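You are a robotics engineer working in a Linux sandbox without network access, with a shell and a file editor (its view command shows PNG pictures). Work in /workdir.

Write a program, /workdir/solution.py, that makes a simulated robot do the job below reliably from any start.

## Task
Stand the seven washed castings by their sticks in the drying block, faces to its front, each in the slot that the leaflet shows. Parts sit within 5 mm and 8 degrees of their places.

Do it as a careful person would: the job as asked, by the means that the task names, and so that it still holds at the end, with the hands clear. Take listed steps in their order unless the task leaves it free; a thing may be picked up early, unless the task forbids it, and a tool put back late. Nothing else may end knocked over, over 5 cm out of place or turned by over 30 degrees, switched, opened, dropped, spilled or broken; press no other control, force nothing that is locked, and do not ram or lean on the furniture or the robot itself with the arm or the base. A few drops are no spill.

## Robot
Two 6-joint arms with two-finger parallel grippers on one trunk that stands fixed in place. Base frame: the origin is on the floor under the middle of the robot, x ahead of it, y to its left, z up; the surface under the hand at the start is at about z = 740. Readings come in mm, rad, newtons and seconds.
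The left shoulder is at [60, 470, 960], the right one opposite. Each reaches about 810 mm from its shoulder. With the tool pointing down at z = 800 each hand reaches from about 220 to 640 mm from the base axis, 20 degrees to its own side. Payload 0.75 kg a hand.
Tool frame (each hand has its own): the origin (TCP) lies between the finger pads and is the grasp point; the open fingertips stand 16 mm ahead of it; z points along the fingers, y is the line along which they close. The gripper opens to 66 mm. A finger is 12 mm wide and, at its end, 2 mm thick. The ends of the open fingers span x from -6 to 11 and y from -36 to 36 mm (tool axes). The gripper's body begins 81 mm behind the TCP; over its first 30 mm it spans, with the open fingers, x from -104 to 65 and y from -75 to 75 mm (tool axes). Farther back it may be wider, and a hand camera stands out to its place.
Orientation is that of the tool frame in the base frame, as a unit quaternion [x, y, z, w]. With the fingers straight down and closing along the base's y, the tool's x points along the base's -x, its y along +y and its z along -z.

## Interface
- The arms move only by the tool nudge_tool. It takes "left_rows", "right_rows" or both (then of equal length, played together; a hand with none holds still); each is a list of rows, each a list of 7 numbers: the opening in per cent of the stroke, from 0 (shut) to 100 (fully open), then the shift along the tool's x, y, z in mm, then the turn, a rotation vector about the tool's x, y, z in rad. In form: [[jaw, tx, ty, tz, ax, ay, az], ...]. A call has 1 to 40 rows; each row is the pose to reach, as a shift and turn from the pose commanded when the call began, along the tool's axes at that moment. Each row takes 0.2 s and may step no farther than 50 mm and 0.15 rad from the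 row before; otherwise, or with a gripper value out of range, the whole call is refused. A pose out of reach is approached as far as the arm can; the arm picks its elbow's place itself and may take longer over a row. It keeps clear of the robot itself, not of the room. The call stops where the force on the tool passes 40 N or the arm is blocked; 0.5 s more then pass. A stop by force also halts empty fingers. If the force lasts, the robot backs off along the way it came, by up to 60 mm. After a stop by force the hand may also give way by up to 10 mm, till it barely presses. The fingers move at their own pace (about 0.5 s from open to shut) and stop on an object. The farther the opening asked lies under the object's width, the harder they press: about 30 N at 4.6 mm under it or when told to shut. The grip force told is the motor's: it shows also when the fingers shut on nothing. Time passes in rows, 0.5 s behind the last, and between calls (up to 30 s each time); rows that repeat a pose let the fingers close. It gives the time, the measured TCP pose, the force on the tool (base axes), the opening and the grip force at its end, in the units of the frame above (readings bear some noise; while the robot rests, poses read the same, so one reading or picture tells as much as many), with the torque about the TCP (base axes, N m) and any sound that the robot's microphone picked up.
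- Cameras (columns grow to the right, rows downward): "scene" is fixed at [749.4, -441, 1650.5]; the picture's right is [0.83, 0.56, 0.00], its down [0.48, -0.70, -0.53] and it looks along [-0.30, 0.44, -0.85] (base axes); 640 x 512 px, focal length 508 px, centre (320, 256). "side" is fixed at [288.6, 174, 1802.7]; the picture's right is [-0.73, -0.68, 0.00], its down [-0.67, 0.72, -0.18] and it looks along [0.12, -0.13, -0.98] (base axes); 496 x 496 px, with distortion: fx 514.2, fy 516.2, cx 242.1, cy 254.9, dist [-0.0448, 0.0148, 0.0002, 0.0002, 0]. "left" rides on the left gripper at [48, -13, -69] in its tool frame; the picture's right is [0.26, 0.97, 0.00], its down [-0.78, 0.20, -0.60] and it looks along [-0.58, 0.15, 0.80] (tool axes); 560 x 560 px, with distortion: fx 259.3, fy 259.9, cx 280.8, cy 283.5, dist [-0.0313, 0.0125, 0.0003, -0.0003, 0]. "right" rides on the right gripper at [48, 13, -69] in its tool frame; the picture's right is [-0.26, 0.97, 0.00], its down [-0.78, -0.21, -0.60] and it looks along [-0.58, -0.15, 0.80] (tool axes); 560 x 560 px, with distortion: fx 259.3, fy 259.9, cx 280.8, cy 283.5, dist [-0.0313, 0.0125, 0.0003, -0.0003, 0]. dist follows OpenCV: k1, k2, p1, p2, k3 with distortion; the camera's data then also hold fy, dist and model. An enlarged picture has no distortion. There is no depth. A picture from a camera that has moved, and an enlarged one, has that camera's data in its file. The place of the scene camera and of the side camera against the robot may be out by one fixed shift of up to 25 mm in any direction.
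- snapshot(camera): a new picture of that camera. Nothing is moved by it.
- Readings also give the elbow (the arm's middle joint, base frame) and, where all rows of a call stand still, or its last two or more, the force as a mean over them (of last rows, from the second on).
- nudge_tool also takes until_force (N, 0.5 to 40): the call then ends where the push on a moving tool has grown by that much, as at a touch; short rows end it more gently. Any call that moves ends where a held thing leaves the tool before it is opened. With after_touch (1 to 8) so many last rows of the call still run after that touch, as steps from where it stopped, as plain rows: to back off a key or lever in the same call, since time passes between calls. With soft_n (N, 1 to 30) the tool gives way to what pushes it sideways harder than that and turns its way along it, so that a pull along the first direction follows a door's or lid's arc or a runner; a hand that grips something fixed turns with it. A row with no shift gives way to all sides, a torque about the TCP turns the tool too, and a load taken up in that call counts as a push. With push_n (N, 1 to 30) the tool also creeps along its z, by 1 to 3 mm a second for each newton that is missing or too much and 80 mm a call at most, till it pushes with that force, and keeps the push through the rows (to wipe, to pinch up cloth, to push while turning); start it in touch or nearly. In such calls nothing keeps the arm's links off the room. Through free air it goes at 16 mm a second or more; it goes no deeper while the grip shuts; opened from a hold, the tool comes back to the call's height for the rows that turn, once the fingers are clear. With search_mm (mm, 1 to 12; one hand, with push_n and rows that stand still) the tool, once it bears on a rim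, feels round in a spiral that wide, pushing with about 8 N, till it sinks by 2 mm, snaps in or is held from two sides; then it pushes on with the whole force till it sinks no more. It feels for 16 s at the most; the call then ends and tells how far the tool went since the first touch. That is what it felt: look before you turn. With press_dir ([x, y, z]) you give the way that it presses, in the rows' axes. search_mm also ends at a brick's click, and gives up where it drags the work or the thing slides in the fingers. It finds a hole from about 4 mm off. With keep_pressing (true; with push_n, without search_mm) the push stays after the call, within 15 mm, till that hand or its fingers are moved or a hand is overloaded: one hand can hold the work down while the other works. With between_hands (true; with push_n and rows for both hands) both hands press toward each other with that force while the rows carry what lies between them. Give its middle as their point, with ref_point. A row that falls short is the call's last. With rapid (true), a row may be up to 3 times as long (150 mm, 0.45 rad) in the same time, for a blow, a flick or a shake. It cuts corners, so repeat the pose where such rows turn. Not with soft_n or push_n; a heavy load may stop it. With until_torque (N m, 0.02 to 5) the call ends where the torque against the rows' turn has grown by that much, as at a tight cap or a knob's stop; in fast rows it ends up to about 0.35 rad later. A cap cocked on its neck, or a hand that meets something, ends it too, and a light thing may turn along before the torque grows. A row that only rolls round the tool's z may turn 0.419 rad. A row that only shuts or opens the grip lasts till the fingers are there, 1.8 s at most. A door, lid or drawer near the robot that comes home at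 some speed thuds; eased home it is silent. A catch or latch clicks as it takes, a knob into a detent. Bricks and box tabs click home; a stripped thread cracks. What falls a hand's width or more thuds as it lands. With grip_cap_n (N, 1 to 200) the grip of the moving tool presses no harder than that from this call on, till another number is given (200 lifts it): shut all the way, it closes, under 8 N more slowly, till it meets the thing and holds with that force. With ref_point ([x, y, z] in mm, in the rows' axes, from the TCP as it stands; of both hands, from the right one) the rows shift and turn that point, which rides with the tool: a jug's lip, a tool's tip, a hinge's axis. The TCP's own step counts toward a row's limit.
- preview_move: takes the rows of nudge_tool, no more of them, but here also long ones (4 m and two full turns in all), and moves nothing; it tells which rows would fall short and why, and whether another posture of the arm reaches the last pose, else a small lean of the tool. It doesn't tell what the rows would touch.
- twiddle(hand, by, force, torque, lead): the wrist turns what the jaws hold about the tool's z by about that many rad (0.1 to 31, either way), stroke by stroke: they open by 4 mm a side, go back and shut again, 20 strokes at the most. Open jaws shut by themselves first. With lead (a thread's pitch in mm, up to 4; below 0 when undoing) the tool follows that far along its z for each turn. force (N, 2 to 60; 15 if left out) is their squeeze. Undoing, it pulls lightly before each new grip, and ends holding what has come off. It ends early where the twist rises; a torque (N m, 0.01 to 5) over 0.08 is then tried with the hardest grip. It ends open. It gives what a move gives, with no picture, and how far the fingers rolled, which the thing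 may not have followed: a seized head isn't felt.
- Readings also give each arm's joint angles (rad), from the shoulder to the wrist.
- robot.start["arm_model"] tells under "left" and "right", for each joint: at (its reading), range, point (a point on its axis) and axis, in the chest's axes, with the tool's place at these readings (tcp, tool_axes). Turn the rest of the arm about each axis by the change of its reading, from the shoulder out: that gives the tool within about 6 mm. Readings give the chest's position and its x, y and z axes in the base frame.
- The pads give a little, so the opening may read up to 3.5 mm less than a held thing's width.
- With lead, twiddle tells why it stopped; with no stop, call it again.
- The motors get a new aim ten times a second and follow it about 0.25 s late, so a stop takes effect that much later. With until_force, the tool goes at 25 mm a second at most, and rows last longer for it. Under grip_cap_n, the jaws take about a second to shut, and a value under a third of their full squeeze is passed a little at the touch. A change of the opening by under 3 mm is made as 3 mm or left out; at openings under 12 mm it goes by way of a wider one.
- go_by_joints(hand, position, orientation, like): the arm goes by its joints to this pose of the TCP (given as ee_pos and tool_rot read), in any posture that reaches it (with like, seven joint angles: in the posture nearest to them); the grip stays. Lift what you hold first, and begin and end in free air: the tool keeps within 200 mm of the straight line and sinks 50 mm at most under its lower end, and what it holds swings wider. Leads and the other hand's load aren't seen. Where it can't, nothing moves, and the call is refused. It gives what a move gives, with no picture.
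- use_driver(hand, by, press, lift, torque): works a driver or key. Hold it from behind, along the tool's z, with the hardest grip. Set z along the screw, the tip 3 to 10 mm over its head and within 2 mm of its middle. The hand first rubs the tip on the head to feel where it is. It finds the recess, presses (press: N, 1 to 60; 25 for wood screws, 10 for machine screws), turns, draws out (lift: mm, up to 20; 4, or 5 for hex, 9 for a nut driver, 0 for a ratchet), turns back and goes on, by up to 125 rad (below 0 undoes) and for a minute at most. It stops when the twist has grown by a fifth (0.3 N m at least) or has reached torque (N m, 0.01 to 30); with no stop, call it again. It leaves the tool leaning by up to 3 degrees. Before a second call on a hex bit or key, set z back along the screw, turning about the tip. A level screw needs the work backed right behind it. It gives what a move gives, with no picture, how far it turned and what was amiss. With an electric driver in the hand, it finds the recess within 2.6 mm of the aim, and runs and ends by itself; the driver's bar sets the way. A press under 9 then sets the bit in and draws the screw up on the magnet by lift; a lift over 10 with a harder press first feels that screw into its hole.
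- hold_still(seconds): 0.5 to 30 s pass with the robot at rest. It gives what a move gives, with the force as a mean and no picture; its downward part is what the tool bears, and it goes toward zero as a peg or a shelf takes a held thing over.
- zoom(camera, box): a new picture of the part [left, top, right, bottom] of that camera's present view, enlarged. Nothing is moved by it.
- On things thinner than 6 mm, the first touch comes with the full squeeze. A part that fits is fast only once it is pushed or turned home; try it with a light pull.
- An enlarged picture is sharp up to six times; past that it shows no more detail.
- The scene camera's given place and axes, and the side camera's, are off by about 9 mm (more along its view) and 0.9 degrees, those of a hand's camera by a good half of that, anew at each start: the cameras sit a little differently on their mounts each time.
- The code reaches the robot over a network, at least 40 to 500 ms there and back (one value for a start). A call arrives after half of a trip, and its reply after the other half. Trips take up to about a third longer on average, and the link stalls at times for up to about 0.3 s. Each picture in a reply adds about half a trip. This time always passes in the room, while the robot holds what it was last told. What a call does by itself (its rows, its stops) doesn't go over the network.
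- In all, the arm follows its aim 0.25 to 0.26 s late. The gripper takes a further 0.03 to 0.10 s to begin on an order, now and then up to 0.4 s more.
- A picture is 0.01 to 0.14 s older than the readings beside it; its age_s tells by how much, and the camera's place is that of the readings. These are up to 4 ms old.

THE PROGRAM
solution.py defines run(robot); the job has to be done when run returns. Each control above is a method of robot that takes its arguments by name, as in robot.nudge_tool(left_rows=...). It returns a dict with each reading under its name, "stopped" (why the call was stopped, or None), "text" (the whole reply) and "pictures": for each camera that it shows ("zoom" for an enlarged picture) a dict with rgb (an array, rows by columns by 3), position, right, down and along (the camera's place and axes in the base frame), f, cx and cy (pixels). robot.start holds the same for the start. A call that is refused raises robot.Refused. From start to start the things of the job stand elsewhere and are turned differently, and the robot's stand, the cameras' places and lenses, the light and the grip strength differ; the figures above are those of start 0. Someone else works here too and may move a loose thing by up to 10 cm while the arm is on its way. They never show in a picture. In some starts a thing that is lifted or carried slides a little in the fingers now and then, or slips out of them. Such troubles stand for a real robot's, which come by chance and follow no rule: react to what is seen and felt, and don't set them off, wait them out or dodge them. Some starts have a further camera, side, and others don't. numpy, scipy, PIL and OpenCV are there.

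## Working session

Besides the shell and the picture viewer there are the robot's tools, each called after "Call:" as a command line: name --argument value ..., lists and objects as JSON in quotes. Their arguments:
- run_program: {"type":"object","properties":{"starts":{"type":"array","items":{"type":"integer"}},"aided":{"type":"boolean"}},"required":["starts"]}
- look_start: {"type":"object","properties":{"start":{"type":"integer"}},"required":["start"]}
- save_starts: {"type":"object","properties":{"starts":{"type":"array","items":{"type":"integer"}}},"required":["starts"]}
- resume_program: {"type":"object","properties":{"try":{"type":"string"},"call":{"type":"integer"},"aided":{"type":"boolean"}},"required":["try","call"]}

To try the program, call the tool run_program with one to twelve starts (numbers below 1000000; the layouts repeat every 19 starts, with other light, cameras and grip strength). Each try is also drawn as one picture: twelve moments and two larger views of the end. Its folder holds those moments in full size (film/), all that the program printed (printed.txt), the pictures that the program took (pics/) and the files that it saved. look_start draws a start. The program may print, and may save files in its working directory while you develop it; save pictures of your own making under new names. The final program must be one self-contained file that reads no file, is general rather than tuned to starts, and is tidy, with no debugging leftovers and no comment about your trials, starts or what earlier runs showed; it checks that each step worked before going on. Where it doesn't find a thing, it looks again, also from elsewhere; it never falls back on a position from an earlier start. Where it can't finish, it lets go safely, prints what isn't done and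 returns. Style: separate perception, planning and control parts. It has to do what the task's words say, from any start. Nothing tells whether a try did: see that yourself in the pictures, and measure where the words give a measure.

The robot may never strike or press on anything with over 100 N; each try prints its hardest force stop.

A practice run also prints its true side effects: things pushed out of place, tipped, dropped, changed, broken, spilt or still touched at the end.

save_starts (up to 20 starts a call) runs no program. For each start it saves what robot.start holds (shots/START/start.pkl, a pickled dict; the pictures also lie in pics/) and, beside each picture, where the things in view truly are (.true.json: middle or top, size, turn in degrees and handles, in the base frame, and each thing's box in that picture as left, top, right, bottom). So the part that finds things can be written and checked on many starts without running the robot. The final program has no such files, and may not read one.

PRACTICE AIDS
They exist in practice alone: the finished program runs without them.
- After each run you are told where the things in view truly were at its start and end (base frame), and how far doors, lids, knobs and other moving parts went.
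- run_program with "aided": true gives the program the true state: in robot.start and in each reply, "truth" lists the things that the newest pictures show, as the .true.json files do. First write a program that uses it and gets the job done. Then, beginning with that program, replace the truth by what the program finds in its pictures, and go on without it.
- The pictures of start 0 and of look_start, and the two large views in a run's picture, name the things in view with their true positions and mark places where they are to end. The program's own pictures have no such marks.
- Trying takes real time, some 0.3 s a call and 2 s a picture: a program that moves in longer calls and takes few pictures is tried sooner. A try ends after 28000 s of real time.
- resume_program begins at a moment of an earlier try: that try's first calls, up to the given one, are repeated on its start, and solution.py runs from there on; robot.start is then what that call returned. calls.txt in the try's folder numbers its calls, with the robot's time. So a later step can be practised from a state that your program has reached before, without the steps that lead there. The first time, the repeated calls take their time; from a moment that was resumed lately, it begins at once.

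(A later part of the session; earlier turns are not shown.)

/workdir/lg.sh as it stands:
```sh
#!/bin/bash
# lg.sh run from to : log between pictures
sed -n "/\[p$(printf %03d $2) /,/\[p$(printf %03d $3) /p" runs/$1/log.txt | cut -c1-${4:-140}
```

View /workdir/v/a.png

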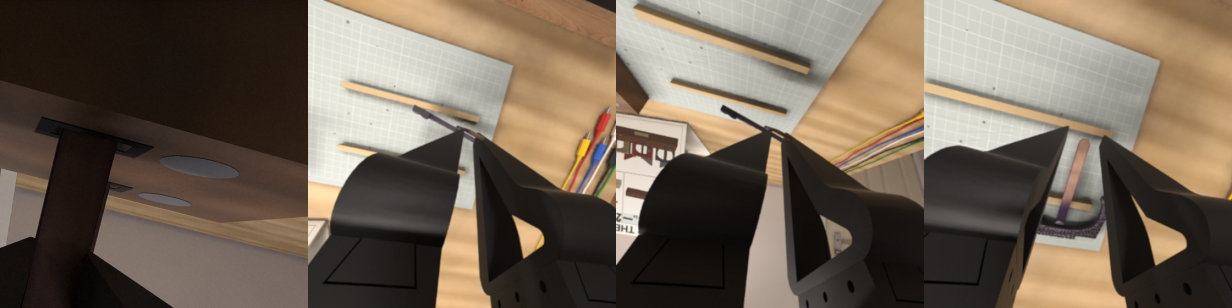

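```bash
cd /workdir && python - <<'E'
import cv2,numpy as np
ims=[]
for r,n in [('105',52),('105',60),('105',68),('109',53)]:
    im=cv2.imread(f'runs/018_start{r}/p{n:03d}.png')[110:410,200:420]
    im=cv2.resize(np.clip(im*1.4,0,255).astype(np.uint8),None,fx=2,fy=2,interpolation=cv2.INTER_CUBIC)
    cv2.putText(im,f'{r}:{n}',(5,20),0,0.6,(0,255,0),2); ims.append(im)
cv2.imwrite('v/a.png',np.hstack(ims))
E
for n in 52 60; do ./lg.sh 018_start105 $n $((n+1)) 130 | grep -v "miss \[ *-\?[0-9]* " | grep -E "fit cast|pick miss|bow|t=|held" | tail -7; done
```

```text
  t=263.5 right tcp [ -63.4 -116.2  777.5] o 23.8 F [3.2, 4.9, -2.4] e [-4 40  8 -2 -9 -6]  
  t=265.3 right tcp [ -59.1 -110.5  770.9] o 23.8 F [-5.5, -4.6, 2.3] e [ 3  1 23 -6 -4  1]  
pick miss [-0.95 -0.51 -1.54] [-0.18  0.48  0.09]
  t=266.3 right tcp [ -58.6 -110.5  770.6] o 23.8 F [-3.5, -3.9, 1.0] e [ 1 -1 22 -1 -5  0]  
  t=267.3 right tcp [ -58.7 -110.6  767.9] o 23.8 F [-5.3, -5.4, 1.4] e [ 1  4 18 -2 -4  2]  
bow to -1.4
  t=268.7 right tcp [ -58.5 -110.3  767.9] o 8.9 F [0.7, 0.3, 5.7] e [ 1  4 17 -1 -4 -1]  
  t=298.9 right tcp [ -61.  -113.7  770.4] o 23.8 F [-0.1, 0.0, 1.7] e [-1  7  1 -5 -1  6]  
  t=300.1 right tcp [ -65.9 -116.4  773.7] o 23.8 F [2.6, 2.9, -2.6] e [-2 49  1  3  0 -5]  
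  t=301.9 right tcp [ -58.3 -110.1  770.9] o 23.8 F [-3.1, -3.8, 1.4] e [ 4 10  7 -5  3  1]  
pick miss [-0.79 -1.27 -1.57] [-0.15 -0.   -0.19]
  t=302.9 right tcp [ -57.3 -109.8  770.5] o 23.8 F [0.3, 1.3, 1.1] e [ 3  6  8 -5 -3 -1]  
bow to 1.2
  t=304.3 right tcp [ -57.3 -109.7  770.5] o 8.9 F [-1.7, -1.0, 3.6] e [ 2  6  8 -2 -3  9]  
```

View /workdir/v/a.png

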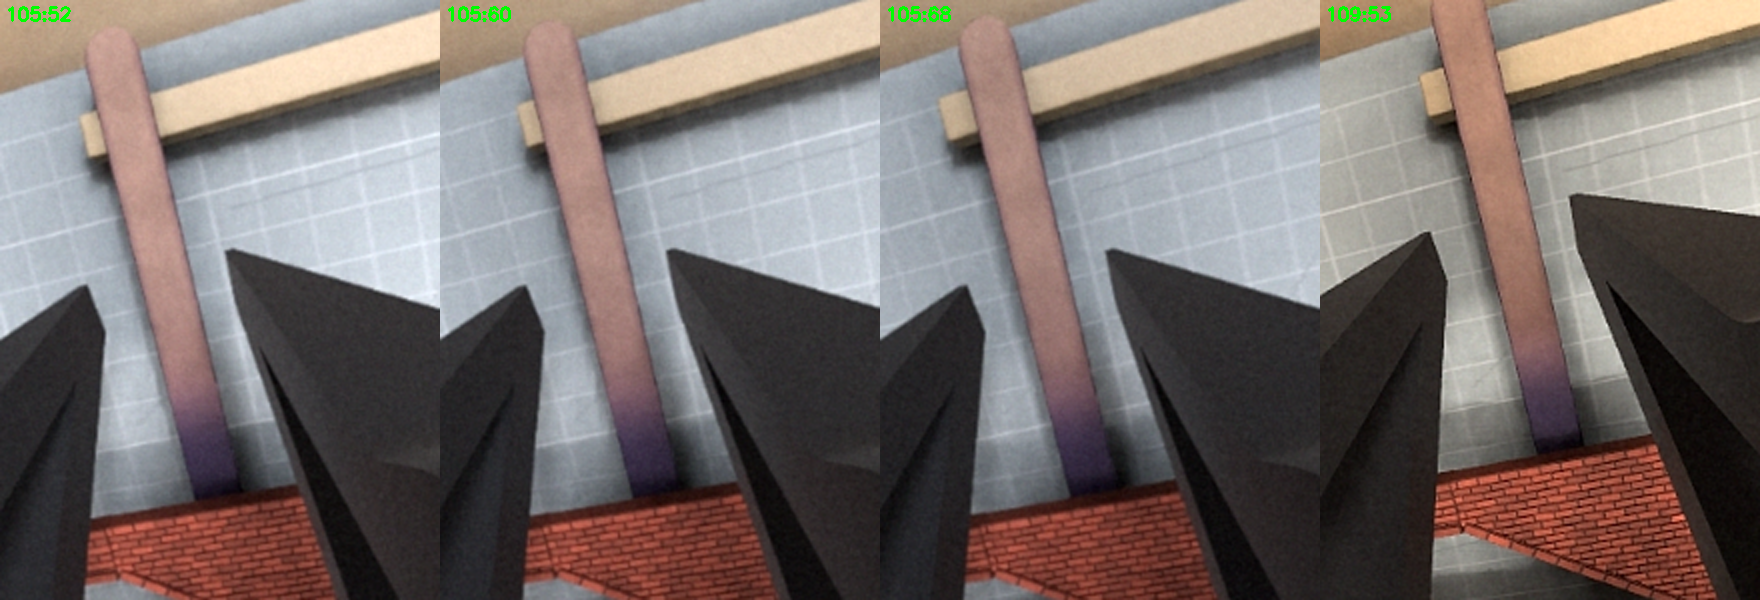

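```bash
cd /workdir && ls && wc -l src/*.py
```

```text
build.py
dev.py
ed.py
exp1.py
exp2.py
explib.py
geo.py
grid.py
kin.py
layouts.json
lg.sh
lint.py
mont.py
ov.py
pics
poses11.py
rl.py
runs
shots
sol.py
solution.py
src
src_v1
src_v2
src_v3
start0
t1.py
t10.py
t11.py
t12.py
t13.py
t14.py
t15.py
t16.py
t2.py
t3.py
t4.py
t5.py
t6.py
t7.py
t8.py
t9.py
t_avg.py
t_avg2.py
t_blk.py
t_board.py
t_col.py
t_dbg.py
t_find.py
t_fing.py
t_mount.py
t_plan.py
v
   26 src/00_head.py
   95 src/10_things.py
   98 src/20_geometry.py
   99 src/30_view.py
  130 src/32_edges.py
  125 src/34_board.py
  243 src/36_find.py
  148 src/38_held.py
  103 src/40_chain.py
  128 src/45_room.py
  158 src/50_plan.py
  257 src/60_arm.py
  385 src/70_job.py
 1995 total
```

```bash
cd /workdir && cat src/00_head.py src/10_things.py src/20_geometry.py src/30_view.py
```

```text
"""Stand seven washed castings, by their sticks, in the drying block.

The file has five parts: what the things look like, small geometry helpers, perception, planning and control;
the job itself comes last.  Lengths are in mm and angles in rad.  Poses are 4x4 matrices.  The world frame is
the work board's: its origin lies on the floor under the board's middle, x points away from the robot, y to
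the left and z up.
"""
import copy
import functools
import itertools
from dataclasses import dataclass, replace

import cv2
import numpy as np
from scipy import ndimage
from scipy.linalg import block_diag
from scipy.optimize import least_squares, linprog, minimize
from scipy.spatial import ConvexHull
from scipy.spatial.transform import Rotation

DEG = np.pi / 180



def trace(*words):
    pass

# ======================================================================================================
# The things
# ======================================================================================================

TABLE_Z, BOARD_Z, RAIL_Z, BLOCK_Z = 740.0, 751.0, 760.0, 791.0
BOARD_HALF = np.array([115.0, 450.0])
GRID_ORIGIN, GRID_PITCH, BOLD_EVERY = np.array([15.0, 0.0]), 10.0, 5
RAIL_WIDTH = 8.0
# Each pair of rails: x of the near and of the far one, y of their right and left ends.
RAILS = ((-30.0, 52.0, 240.0, 420.0), (-100.0, -13.0, -120.0, 160.0), (-30.0, 52.0, -430.0, -250.0))

BLOCK_HALF = np.array([40.0, 180.0])
SLOT_FRAME_HALF = np.array([5.6, 9.5])
DOT_OFFSET, DOT_RADIUS = 20.0, 6.93
SLOT_DEPTH, MARK_THICKNESS = 25.0, 0.2

STICK_HALF_WIDTH, STICK_HALF_THICK = 4.95, 1.0
STICK_CLEAN, STICK_LENGTH = 64.0, 112.0
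FACE_Z = 6.5


@dataclass(frozen=True)
class Casting:
    """A casting on its stick.  Its frame: origin at the stick's tip, x up the stick, z out of the face."""
    name: str
    colour: str
    outline: tuple
    stick_top: float
    slot: tuple
    step: int


def _mirrored(points):
    return tuple((x, -y) for x, y in reversed(points))


def _symmetric(half):
    return half + _mirrored(half)


_WALL = ((91.5, -24.4), (129.0, -24.4), (129.0, -19.5), (102.0, 23.0), (102.0, 31.6), (91.5, 31.6))
_STONE_PORTAL = _symmetric(((120.3, 22.0), (114.3, 22.0), (114.3, 46.3), (52.5, 46.3), (52.5, 32.3), (57.0, 33.5),
                            (70.0, 37.3), (80.0, 38.3), (88.0, 37.0), (94.0, 33.0), (99.0, 26.0), (102.5, 16.0),
                            (104.0, 5.0)))
_BRICK_PORTAL = _symmetric(((115.0, 51.7), (48.5, 51.7), (48.5, 28.5), (60.0, 32.5), (72.0, 34.3), (82.0, 32.5),
                            (89.0, 27.0), (94.0, 18.0), (97.4, 5.0)))
_BRIDGE = _symmetric(((115.0, 63.2), (50.0, 63.2), (50.0, 36.2), (85.5, 36.2), (91.5, 26.0), (95.5, 15.0), (97.3, 5.0)))

# The leaflet: step 2 fills the back row, step 3 the front row.  Slots are given in the block's frame (x to its
# back, y to the left as seen from its front); the dot beside each slot has the colour of its casting.
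CASTINGS = (
    Casting("left-hand stone wall", "stone", _WALL, 91.5, (22.0, 135.0), 2),
    Casting("right-hand stone wall", "stone", _mirrored(_WALL), 91.5, (22.0, 45.0), 2),
    Casting("left-hand brick wall", "brick", _WALL, 91.5, (22.0, -45.0), 2),
    Casting("right-hand brick wall", "brick", _mirrored(_WALL), 91.5, (22.0, -135.0), 2),
    Casting("stone portal", "stone", _STONE_PORTAL, 100.0, (-22.0, 125.0), 3),
    Casting("brick portal", "brick", _BRICK_PORTAL, 97.5, (-22.0, 12.0), 3),
    Casting("bridge face", "sand", _BRIDGE, 97.5, (-22.0, -118.0), 3),
)


# Brightness, red-green and yellow-blue tone against the mat (see tones), and how far each may stray.
COLOURS = {
    "stick": ((-0.2, 0.245, 0.11), (0.5, 0.06, 0.05)),
    "held stick": ((-0.6, 0.27, 0.13), (1.1, 0.11, 0.10)),
    "wash": ((-0.95, 0.21, -0.33), (0.6, 0.12, 0.12)),
    "stone": ((-0.65, 0.10, -0.11), (0.6, 0.06, 0.07)),
    "brick": ((-0.55, 0.69, 0.21), (0.7, 0.22, 0.14)),
    "sand": ((-0.3, 0.18, 0.27), (0.5, 0.08, 0.10)),
    "block": ((-0.6, 0.26, 0.165), (0.6, 0.08, 0.06)),
    "frame": ((-1.5, 0.06, 0.0), (1.0, 0.14, 0.11)),
    "stone dot": ((-0.3, 0.03, -0.05), (0.8, 0.11, 0.11)),
    "brick dot": ((-0.5, 0.62, 0.16), (0.8, 0.2, 0.15)),
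    "sand dot": ((-0.2, 0.16, 0.25), (0.7, 0.08, 0.08)),
}

# The outline that a hand's camera sees of a finger's end, in the tool frame, y counted from the pad outwards.
FINGER_OUTLINE = np.array([[12.2, 9.0, -4.0], [9.2, 2.4, 10.7], [7.5, 1.1, 16.2], [-2.9, 1.0, 16.1], [-9.7, 2.8, -4.0]])
FINGER_BODY = np.vstack([FINGER_OUTLINE, [[7.5, 3.0, 16.2], [19.0, 26.0, -42.0], [19.0, 1.0, -42.0], [-25.0, 5.0, -50.0],
                                          [-25.0, 30.0, -50.0]]])
FINGER_ROOT = np.array([[x, y, z] for x, z in ((20.0, -36.0), (0.0, -40.0), (22.0, -50.0)) for y in (6.0, 45.0)])
FULL_OPENING = 66.0
PAD = np.array([2.0, 0.0, 9.0])

# The hand as convex pieces, each with the room that it needs.  A piece is a list of cross-sections
# (z, least x, greatest x, least y, greatest y) in the tool frame; a finger's y counts from its pad outwards.
FINGER_PIECES = ((0.5, ((16.2, -3, 7.5, 0, 3), (-4, -10, 12.2, 0, 10))),
                 (3.0, ((-4, -10, 12.2, 0, 10), (-45, -25, 20, 0, 32), (-81, -25, 22, 0, 45))))
HAND_PIECES = ((8.0, ((-81, -30, 35, -75, 75), (-111, -30, 35, -75, 75))),
               (7.0, ((-58, 36, 65, -32, 32), (-111, 30, 65, -32, 32))),
               (9.0, ((-80, -66, -60, -22, 22), (-96, -104, -25, -22, 22), (-117, -112, -25, -22, 22), (-145, -70, -25, -22, 22))),
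               (10.0, ((-111, -38, 38, -38, 38), (-235, -38, 38, -38, 38))))
# The plate that the robot stands on: its front and its top, in the base frame.
STAND_X, STAND_Z = 190.0, 833.0

# ======================================================================================================
# Geometry
# ======================================================================================================

def frame(position=(0, 0, 0), rotation=None):
    pose = np.eye(4)
    pose[:3, 3] = position
    if rotation is not None:
        pose[:3, :3] = rotation
    return pose


def turn(vector):
    """The rotation matrix of a rotation vector."""
    return cv2.Rodrigues(np.asarray(vector, float))[0]


def turn_vector(rotation):
    return Rotation.from_matrix(rotation).as_rotvec()


def flat(x, y, yaw, z=0.0):
    return frame((x, y, z), turn((0, 0, yaw)))


def yaw_of(pose):
    return np.arctan2(pose[1, 0], pose[0, 0])


def inverse(pose):
    return frame(-pose[:3, 3] @ pose[:3, :3], pose[:3, :3].T)


def apply(pose, points):
    return np.asarray(points, float) @ pose[:3, :3].T + pose[:3, 3]


def nudged(pose, change):
    """The pose shifted by change[:3] and turned about its own origin by change[3:], both in the outer axes."""
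    return frame(pose[:3, 3] + change[:3], turn(change[3:]) @ pose[:3, :3])


def difference(pose, start):
    """The change that nudges start to pose."""
    return np.r_[pose[:3, 3] - start[:3, 3], turn_vector(pose[:3, :3] @ start[:3, :3].T)]


def raised(pose, height):
    return frame(pose[:3, 3] + (0, 0, height), pose[:3, :3])


def unit(vectors):
    return vectors / np.maximum(np.linalg.norm(vectors, axis=-1, keepdims=True), 1e-12)


def at_height(points, z):
    points = np.asarray(points, float)
    return np.concatenate([points, np.broadcast_to(z, points.shape[:-1])[..., None]], axis=-1)


def rectangle(centre, half):
    return np.asarray(centre) + np.array([[-1, -1], [1, -1], [1, 1], [-1, 1]]) * half


def along_line(corners, step, margin=0.0, closed=True):
    """Evenly spread points on a polygon's sides, clear of its corners, and the sides' directions there."""
    corners = np.asarray(corners, float)
    points, directions = [], []
    for a, b in zip(corners if closed else corners[:-1], np.roll(corners, -1, axis=0)):
        length = np.linalg.norm(b - a)
        count = max(1, round((length - 2 * margin) / step))
        distances = margin + (np.arange(count) + 0.5) * (length - 2 * margin) / count
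        points.append(a + distances[:, None] * unit(b - a))
        directions.append(np.tile(unit(b - a), (count, 1)))
    return np.vstack(points), np.vstack(directions)


def rail_outlines():
    return [rectangle((x, (y0 + y1) / 2), np.array([RAIL_WIDTH, y1 - y0]) / 2)
            for near, far, y0, y1 in RAILS for x in (near, far)]



def circle(centre, radius, start=0.0, end=2 * np.pi, count=17):
    angles = np.linspace(start, end, count)
    return np.asarray(centre) + radius * np.c_[np.cos(angles), np.sin(angles)]


def stick_outline(length):
    """The stick from its round tip up to this length, counter-clockwise as every outline here."""
    tip = circle((STICK_HALF_WIDTH, 0), STICK_HALF_WIDTH, np.pi / 2, 3 * np.pi / 2, 17)
    return np.vstack([(length, STICK_HALF_WIDTH), tip, (length, -STICK_HALF_WIDTH)])


def edges_of(outline, z, step, margin=0.0, closed=True):
    points, ways = along_line(outline, step, margin, closed)
    return at_height(points, z), at_height(ways, 0.0)

# ======================================================================================================
# Perception
# ======================================================================================================

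def picture_pose(picture):
    """The camera's pose as the robot tells it (x right, y down, z along the view)."""
    u, _, vt = np.linalg.svd(np.column_stack([picture["right"], picture["down"], picture["along"]]))
    return frame(picture["position"], u @ vt)


class View:
    """A picture with its lens, the camera's pose, and a mask of what the fingers hide."""

    def __init__(self, picture, pose):
        self.rgb = np.asarray(picture["rgb"], np.float32)
        self.tone = None
        self.focal = np.array([picture["f"], picture.get("fy", picture["f"])])
        self.centre = np.array([picture["cx"], picture["cy"]]) - 0.5
        self.dist = np.array(picture.get("dist", np.zeros(5)), float)
        self.pose = pose
        self.clear = np.ones(self.rgb.shape[:2], np.float32)

    def at(self, pose):
        other = copy.copy(self)
        other.pose = pose
        return other

    def project(self, points):
        local = (points - self.pose[:3, 3]) @ self.pose[:3, :3]
        depth = np.maximum(local[..., 2], 1e-3)
        x, y = local[..., 0] / depth, local[..., 1] / depth
        k1, k2, p1, p2, _ = self.dist
        r2 = np.minimum(x * x + y * y, 4.0)
        gain = 1 + k1 * r2 + k2 * r2 * r2
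        bent = np.stack([x * gain + 2 * p1 * x * y + p2 * (r2 + 2 * x * x),
                         y * gain + 2 * p2 * x * y + p1 * (r2 + 2 * y * y)], axis=-1)
        return np.clip(bent * self.focal + self.centre, -9e3, 9e3)

    def rays(self, pixels):
        """The directions of pixels in the camera's own axes."""
        bent = ((pixels - self.centre) / self.focal).reshape(-1, 1, 2)
        return at_height(cv2.undistortPoints(bent, np.eye(3), self.dist).reshape(-1, 2), 1.0)

    def sample(self, image, pixels):
        """An image's values at these pixels; zero outside it."""
        shape = pixels.shape[:-1]
        count = int(np.prod(shape))
        packed = np.zeros((-(-max(count, 1) // 1024) * 1024, 2), np.float32)
        packed[:count] = pixels.reshape(-1, 2)
        values = cv2.remap(image, packed.reshape(-1, 1024, 2), None, cv2.INTER_LINEAR)
        return values.reshape(len(packed), -1)[:count].reshape(shape + image.shape[2:])

    def sees(self, points):
        return self.sample(self.clear, self.project(points)) > 0.99


def on_plane(camera, rays, z):
    """Where rays, given in the camera's axes, meet the level plane at height z."""
    directions = rays @ camera[:3, :3].T
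    return camera[:3, 3] + directions * ((z - camera[2, 3]) / np.minimum(directions[:, 2], -1e-3))[:, None]


def tones(rgb, white):
    """Brightness, red-green and yellow-blue tone of each pixel, as logarithms against the mat's grey."""
    red, green, blue = np.moveaxis(np.log((rgb + 6) / (white + 6)), -1, 0)
    return np.stack([(red + green + blue) / 3, red - green, green - blue], axis=-1).astype(np.float32)


def mat_colour(view):
    """The mat is the coolest of the bright things in a picture of the board."""
    pixels = cv2.GaussianBlur(view.rgb, (0, 0), 2)[view.clear > 0.99]
    level = pixels.mean(axis=1)
    pixels = pixels[level > 0.7 * np.percentile(level, 90)]
    warmth = np.log(pixels[:, 0] / np.maximum(pixels[:, 2], 1))
    return np.median(pixels[warmth < np.percentile(warmth, 3) + 0.04], axis=0)



def set_tones(view, cast):
    """Give a view its tones.  cast is the mat's colour in this camera; the exposure changes from picture to picture."""
    smooth = cv2.GaussianBlur(view.rgb, (0, 0), 1.0)
    tone = tones(smooth, cast)
    levels = tone[..., 0][(np.hypot(tone[..., 1], tone[..., 2]) < 0.05) & (view.clear > 0.99)]
    if len(levels) < 3000:
        levels = tone[..., 0][view.clear > 0.99] + 0.15
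    view.tone = tones(smooth, cast * np.exp(np.percentile(levels, 70)))


def likeness(view, colour):
    """How well each pixel has this colour, from 0 to 1."""
    middle, stray = np.float32(COLOURS[colour])
    return 1 / (1 + (((view.tone - middle) / stray) ** 2).sum(axis=-1) ** 2)


def tint(view, colour):
    """How far each pixel's tone has gone from grey (0) towards this colour (1), whatever its brightness."""
    tone = np.float32(COLOURS[colour][0][1:])
    return view.tone[..., 1:] @ tone / (tone @ tone)
```

```bash
cd /workdir && cat src/32_edges.py src/34_board.py
```

```text
# ---- fitting a model's edges to a picture ------------------------------------------------------------

def edge_points(view, image, points, ways, reach, blur):
    """Look across each edge, reach pixels to both sides, for the image's steepest step.

    A one-channel image has to fall towards the right of an edge's way; one of three channels may change in any
    way.  Gives the steps' pixels, the edges' normals and the steps' heights.
    """
    pixels = view.project(points)
    along = unit(view.project(points + 0.1 * ways) - pixels)
    normals = along[:, ::-1] * (-1, 1)
    margin = int(np.ceil(6 * blur))
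    offsets = np.arange(-2 * int(reach) - margin - 2, 2 * int(reach) + margin + 3) / 2
    spots = (pixels[:, None, None] + offsets[:, None, None] * normals[:, None, None]
             + np.linspace(-3, 3, 7)[:, None] * blur * along[:, None, None])
    slopes = ndimage.gaussian_filter1d(view.sample(image, spots).mean(axis=2), 2 * blur, axis=1, order=1) * 5 * blur
    slopes = -slopes if image.ndim == 2 else np.linalg.norm(slopes, axis=-1)
    clear = view.sample(view.clear, spots[:, :, 3]) > 0.99
    clear = ndimage.minimum_filter1d(clear, margin + 1, axis=1)[:, margin:-margin]
    slopes, offsets = slopes[:, margin:-margin], offsets[margin:-margin]
    peaks = (slopes[:, 1:-1] >= slopes[:, :-2]) & (slopes[:, 1:-1] > slopes[:, 2:]) & clear[:, 1:-1]
    merit = peaks * slopes[:, 1:-1] * np.exp(-0.5 * (offsets[1:-1] / reach) ** 2)
    rows, best = np.arange(len(points)), np.argmax(merit, axis=1) + 1
    before, peak, after = (slopes[rows, best + k] for k in (-1, 0, 1))
    shift = offsets[best] + 0.25 * (after - before) / np.maximum(2 * peak - before - after, 1e-9)
    heights = np.where((merit.max(axis=1) > 0) & clear[:, len(offsets) // 2], peak, 0.0)
    return pixels + normals * np.where(heights > 0, shift, 0)[:, None], normals, heights


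def derivative(function, at, steps):
    value = function(at)
    return np.column_stack([(function(at + step) - value) / step.sum() for step in np.diag(steps)])


def settle(misses, start, doubt, noise):
    """The change, with zero as its prior and doubt as that prior's covariance, that makes the misses small.

    Gives the change, its covariance and which of the misses fit.
    """
    change, firmness = start, np.linalg.inv(doubt)
    steps = 0.01 * np.sqrt(np.diag(doubt))
    for width in (8, 4, 2, 1.5, 1.5):
        values, slopes = misses(change) / noise, derivative(misses, change, steps) / np.reshape(noise, (-1, 1))
        weighted = slopes.T / (1 + (values / width) ** 2)
        spread = np.linalg.inv(weighted @ slopes + firmness)
        change = change - spread @ (weighted @ values + firmness @ change)
    return change, spread, np.abs(misses(change) / noise) < 2.5


def fit_edges(groups, doubt, reaches, noise=0.3):
    """Fit a model to pictures.

    Each group is (view, image, least step, model); model(change) gives its edge points, their ways and the view's
    pose.  reaches and noise are in mm.  Gives the change, its covariance and the share of each group that fits.
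    """
    change = np.zeros(len(doubt))
    for reach in reaches:
        found = []
        for view, image, least, model in groups:
            points, ways, pose = model(change)
            scale = view.focal[0] / np.median(np.linalg.norm(points - pose[:3, 3], axis=1))
            pixels, normals, heights = edge_points(view.at(pose), image, points, ways, max(2.0, reach * scale),
                                                   float(np.clip(0.1 * reach * scale, 1.0, 3.0)))
            found.append((heights > least, pixels, normals, scale, view.at(pose).sees(points).sum()))

        def misses(change):
            values = []
            for (view, _, _, model), (used, pixels, normals, scale, _) in zip(groups, found):
                points, _, pose = model(change)
                values.append(((view.at(pose).project(points) - pixels) * normals).sum(axis=1)[used] / scale)
            return np.concatenate(values)

        counts = [used.sum() for used, *_ in found]
        noises = np.repeat(np.maximum(np.broadcast_to(noise, len(groups)), reach / 6), counts)
        change, spread, fits = settle(misses, change, doubt, noises)
    parts = np.split(fits, np.cumsum(counts)[:-1])
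    return change, spread, [part.sum() / max(seen, 0.3 * len(used)) for part, (used, *_, seen) in zip(parts, found)]


def spread_of(shift, angle):
    """The covariance of a pose that is in doubt by this shift and this angle along each axis."""
    return np.diag(np.r_[np.broadcast_to(shift, 3), np.broadcast_to(angle, 3)] ** 2)


# ---- the camera's place on the hand, from the fingers' outlines ----------------------------------------

def on_finger(points, opening, side):
    return (points + (0, opening / 2, 0)) * (1, side, 1)


def hide_fingers(view, mount, opening):
    """Mark in a hand camera's view what the fingers hide."""
    hidden = np.zeros(view.clear.shape, np.uint8)
    for side, shape in itertools.product((1, -1), (FINGER_BODY, FINGER_ROOT)):
        corners = on_finger(shape, opening, side)
        points = np.vstack([np.linspace(a, b, 5) for a, b in itertools.combinations(corners, 2)])
        cv2.fillConvexPoly(hidden, cv2.convexHull(np.int32(view.at(mount).project(points))), 1)
    hidden[max(0, int(view.centre[1] + 0.45 * view.focal[1])):] = 1
    margin = 2 * int(view.focal[0] / 130) + 1
    view.clear = 1 - cv2.dilate(hidden, np.ones((margin, margin))).astype(np.float32)


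def locate_mount(views, openings):
    """The camera's pose in the tool frame, from views, in that frame, of the fingers before something bright."""
    points, ways = along_line(FINGER_OUTLINE, 2.5, 0.5, closed=False)
    greys = [cv2.GaussianBlur(view.rgb.mean(axis=2), (0, 0), 1.0) for view in views]
    greys = [np.minimum(grey / np.percentile(grey, 70), 0.7) for grey in greys]

    def contrast(shift):
        total = 0.0
        for view, grey, opening, side in ((*seen, side) for seen in zip(views, greys, openings) for side in (1, -1)):
            moved, edge = view.at(nudged(view.pose, np.r_[shift, 0, 0, 0])), on_finger(points, opening, side)
            pixels = moved.project(edge)
            across = side * unit(moved.project(edge + 0.1 * ways * (1, side, 1)) - pixels)[:, ::-1] * (-1, 1)
            steps = np.array([4, 8, 14])[:, None, None] * across
            total += ((view.sample(grey, pixels + steps) - view.sample(grey, pixels - steps))
                      * view.sample(view.clear, pixels - steps)).sum()
        return total

    sight = views[0].pose[:3, :3]
    tries = itertools.product(np.arange(-12, 13, 2), np.arange(-12, 13, 2), np.arange(-20, 21, 5))
    shift = max((sight @ np.array(shift) for shift in tries), key=contrast)
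    start = nudged(views[0].pose, np.r_[shift, 0, 0, 0])
    groups = [(view, -side * grey, 0.1, lambda change, opening=opening, side=side:
               (on_finger(points, opening, side), ways * (1, side, 1), nudged(start, change)))
              for view, grey, opening in zip(views, greys, openings) for side in (1, -1)]
    change, _, shares = fit_edges(groups, spread_of(6.0, 0.25 * DEG), (3.0, 1.5, 0.7), noise=0.15)
    return nudged(start, change) if min(shares) > 0.5 else None

# ---- the camera's pose, from the grid on the board ---------------------------------------------------

def mat_mask(view):
    tone = cv2.GaussianBlur(view.tone, (0, 0), 1.1)
    return (np.hypot(tone[..., 1], tone[..., 2]) < 0.085) & (tone[..., 0] > -0.9) & (view.clear > 0.99)


def grid_points(view, mask):
    """Points on thin bright lines: their rays, the normals of the planes through those lines, their strengths."""
    sigma = float(np.clip(0.7 * view.focal[0] / (view.pose[2, 3] - BOARD_Z), 1.1, 3.0))
    grey = np.log(view.rgb.mean(axis=2) + 8)
    gx, gy, xx, xy, yy = (ndimage.gaussian_filter(grey, sigma, order=order)
                          for order in ((0, 1), (1, 0), (0, 2), (1, 1), (2, 0)))
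    spread = np.hypot((xx - yy) / 2, xy)
    across, lengthwise = spread - (xx + yy) / 2, spread + (xx + yy) / 2
    angle = 0.5 * np.arctan2(-2 * ndimage.gaussian_filter(xy, 1.5 * sigma), ndimage.gaussian_filter(yy - xx, 1.5 * sigma))
    normal = np.stack([np.cos(angle), np.sin(angle)], axis=-1)
    offset = (gx * normal[..., 0] + gy * normal[..., 1]) / np.maximum(across, 1e-9)
    keep = (ndimage.binary_erosion(mask, iterations=int(2 * sigma) + 1) & (np.abs(offset) < 0.55)
            & (across * sigma ** 2 > 0.004) & (np.abs(lengthwise) < 0.5 * across))
    normal = normal[keep]
    pixels, ways = np.argwhere(keep)[:, ::-1] + offset[keep][:, None] * normal, normal[:, ::-1] * (-1, 1)
    spots = pixels + sigma * (np.array([0, -3, 3])[:, None, None, None] * normal + np.arange(-4, 5, 2)[:, None, None] * ways)
    middle, *sides = np.median(view.sample(ndimage.gaussian_filter(grey, 0.7 * sigma), spots), axis=1)
    strength = middle - np.maximum(*sides)
    if (strength > 0.01).sum() < 200:
        return None
    rays = view.rays(pixels)
    planes = unit(np.cross(rays, view.rays(pixels + ways)))
    spots = on_plane(view.pose, rays, BOARD_Z)
    strength *= np.linalg.norm(spots - view.pose[:3, 3], axis=1) < 1.8 * (view.pose[2, 3] - BOARD_Z)
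    strength *= np.abs(spots[:, 0]) < BOARD_HALF[0] - 14
    best = np.argsort(-strength)[:min(6000, (strength > max(0.01, 0.2 * np.percentile(strength, 90))).sum())]
    return (rays[best], planes[best], strength[best]) if len(best) >= 200 else None


def fit_grid(camera, doubt, rays, planes):
    """The camera's pose up to whole grid squares and its covariance; each point's axis, its line, and whether it is on it."""
    index = np.arange(len(rays))
    normals, sights = planes @ camera[:3, :3].T, unit(rays) @ camera[:3, :3].T
    runs = np.argmin(np.abs(normals[:, :2]), axis=1)
    axis = 1 - runs

    def slants(angles):
        rotation = turn(angles).T
        return (normals @ rotation)[index, runs] / np.sqrt(1 - (sights @ rotation)[index, runs] ** 2)

    def squares(change):
        spots = on_plane(nudged(camera, change), rays, BOARD_Z)[index, axis]
        return (spots - GRID_ORIGIN[axis]) / GRID_PITCH

    def phases(free, chosen):
        waves = chosen * np.exp(2j * np.pi * squares(np.r_[0, 0, free]))
        return np.array([waves[axis == 0].sum(), waves[axis == 1].sum()]) / chosen.sum()

    def discord(free, chosen):
        return free @ np.linalg.solve(doubt[2:, 2:], free) / 2 - 40 * np.abs(phases(free, chosen)).sum()

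    def misses(change):
        return ((squares(change) + 0.5) % 1 - 0.5) * GRID_PITCH

    angles = settle(slants, np.zeros(3), doubt[3:, 3:] / 15, 0.03)[0]
    straight = np.abs(slants(angles)) < 0.2
    if straight.sum() < 150:
        return None
    spots = on_plane(camera, rays, BOARD_Z)
    distance = np.linalg.norm(spots - np.median(spots[straight], axis=0), axis=1)
    inner = straight & (distance <= np.percentile(distance[straight], 40))
    heights = np.arange(-0.2, 0.2, 0.004) * (camera[2, 3] - BOARD_Z)
    free = min((np.r_[height, angles] for height in heights), key=lambda free: discord(free, inner))
    for chosen in (inner, straight):
        simplex = np.vstack([free, free + np.diag([1.5, *np.full(3, 0.4 * DEG)])])
        free = minimize(discord, free, args=(chosen,), method="Nelder-Mead", options=dict(initial_simplex=simplex, xatol=0.1, fatol=0.01)).x
    change = np.r_[-np.angle(phases(free, straight)) / (2 * np.pi) * GRID_PITCH, free]
    good = straight & (np.abs(misses(change)) < 1.2)
    if good.mean() < 0.45 or min(good[axis == 0].sum(), good[axis == 1].sum()) < 60:
        return None
    fit = least_squares(lambda change: misses(change)[good], change, loss="cauchy", f_scale=0.5, x_scale=[1] * 3 + [0.01] * 3)
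    spread = np.linalg.pinv(fit.jac.T @ fit.jac) * 0.35 ** 2 * good.sum() / 40
    return nudged(camera, fit.x), spread, axis, np.round(squares(fit.x)).astype(int), good


def board_landmarks():
    """Pairs of points, one on the mat and one just off it, along the board's rim and the rails."""
    points, ways = along_line(rectangle((0, 0), BOARD_HALF), 8)
    outward = ways[:, ::-1] * (1, -1)
    on_mat, off_mat = [at_height(points - 4 * outward, BOARD_Z)], [at_height(points + 7 * outward, BOARD_Z)]
    for outline in rail_outlines():
        points, ways = along_line(outline, 4)
        outward = ways[:, ::-1] * (1, -1)
        on_mat.append(at_height(points + 9 * outward, RAIL_Z))
        off_mat.append(at_height(points - 4 * outward, RAIL_Z))
    return np.vstack(on_mat), np.vstack(off_mat)


def locate_on_board(view, doubt):
    """The camera's pose from the mat's grid, and its covariance; or None.  doubt is that of the view's own pose."""
    mask = mat_mask(view)
    lines = grid_points(view, mask)
    fit = lines and fit_grid(view.pose, doubt + spread_of(1.0, 0.3 * DEG), *lines[:2])
    if fit is None:
        return None
    strength, (camera, spread, axis, line, good) = lines[2], fit
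    stray = 4 + 1.5 * np.sqrt(np.diag(doubt)[:2].max())
    bold = np.zeros((2, BOLD_EVERY))
    for a, k in itertools.product(range(2), range(BOLD_EVERY)):
        chosen = good & (axis == a) & ((line + k) % BOLD_EVERY == 0)
        if chosen.sum() > 15:
            bold[a, k] = np.log(np.median(strength[chosen]) / np.median(strength[good & (axis == a)]))
    on_mat, off_mat = board_landmarks()
    mat = mask.astype(np.float32)
    other = view.clear * (1 - mat)

    def score(steps):
        shifted = view.at(nudged(camera, np.r_[GRID_PITCH * np.array(steps), 0, 0, 0, 0]))
        on, off = shifted.project(on_mat), shifted.project(off_mat)
        agreement = (view.sample(mat, on) * view.sample(other, off) - view.sample(mat, off)).sum()
        strayed = np.linalg.norm(shifted.pose[:2, 3] - view.pose[:2, 3]) / stray
        return agreement / 12 + 15 * (bold[0, steps[0] % BOLD_EVERY] + bold[1, steps[1] % BOLD_EVERY]) - strayed ** 2 / 2

    reach = int(3 * stray / GRID_PITCH) + 1
    steps = max(itertools.product(range(-reach, reach + 1), repeat=2), key=score)
    return nudged(camera, np.r_[GRID_PITCH * np.array(steps), 0, 0, 0, 0]), spread
```

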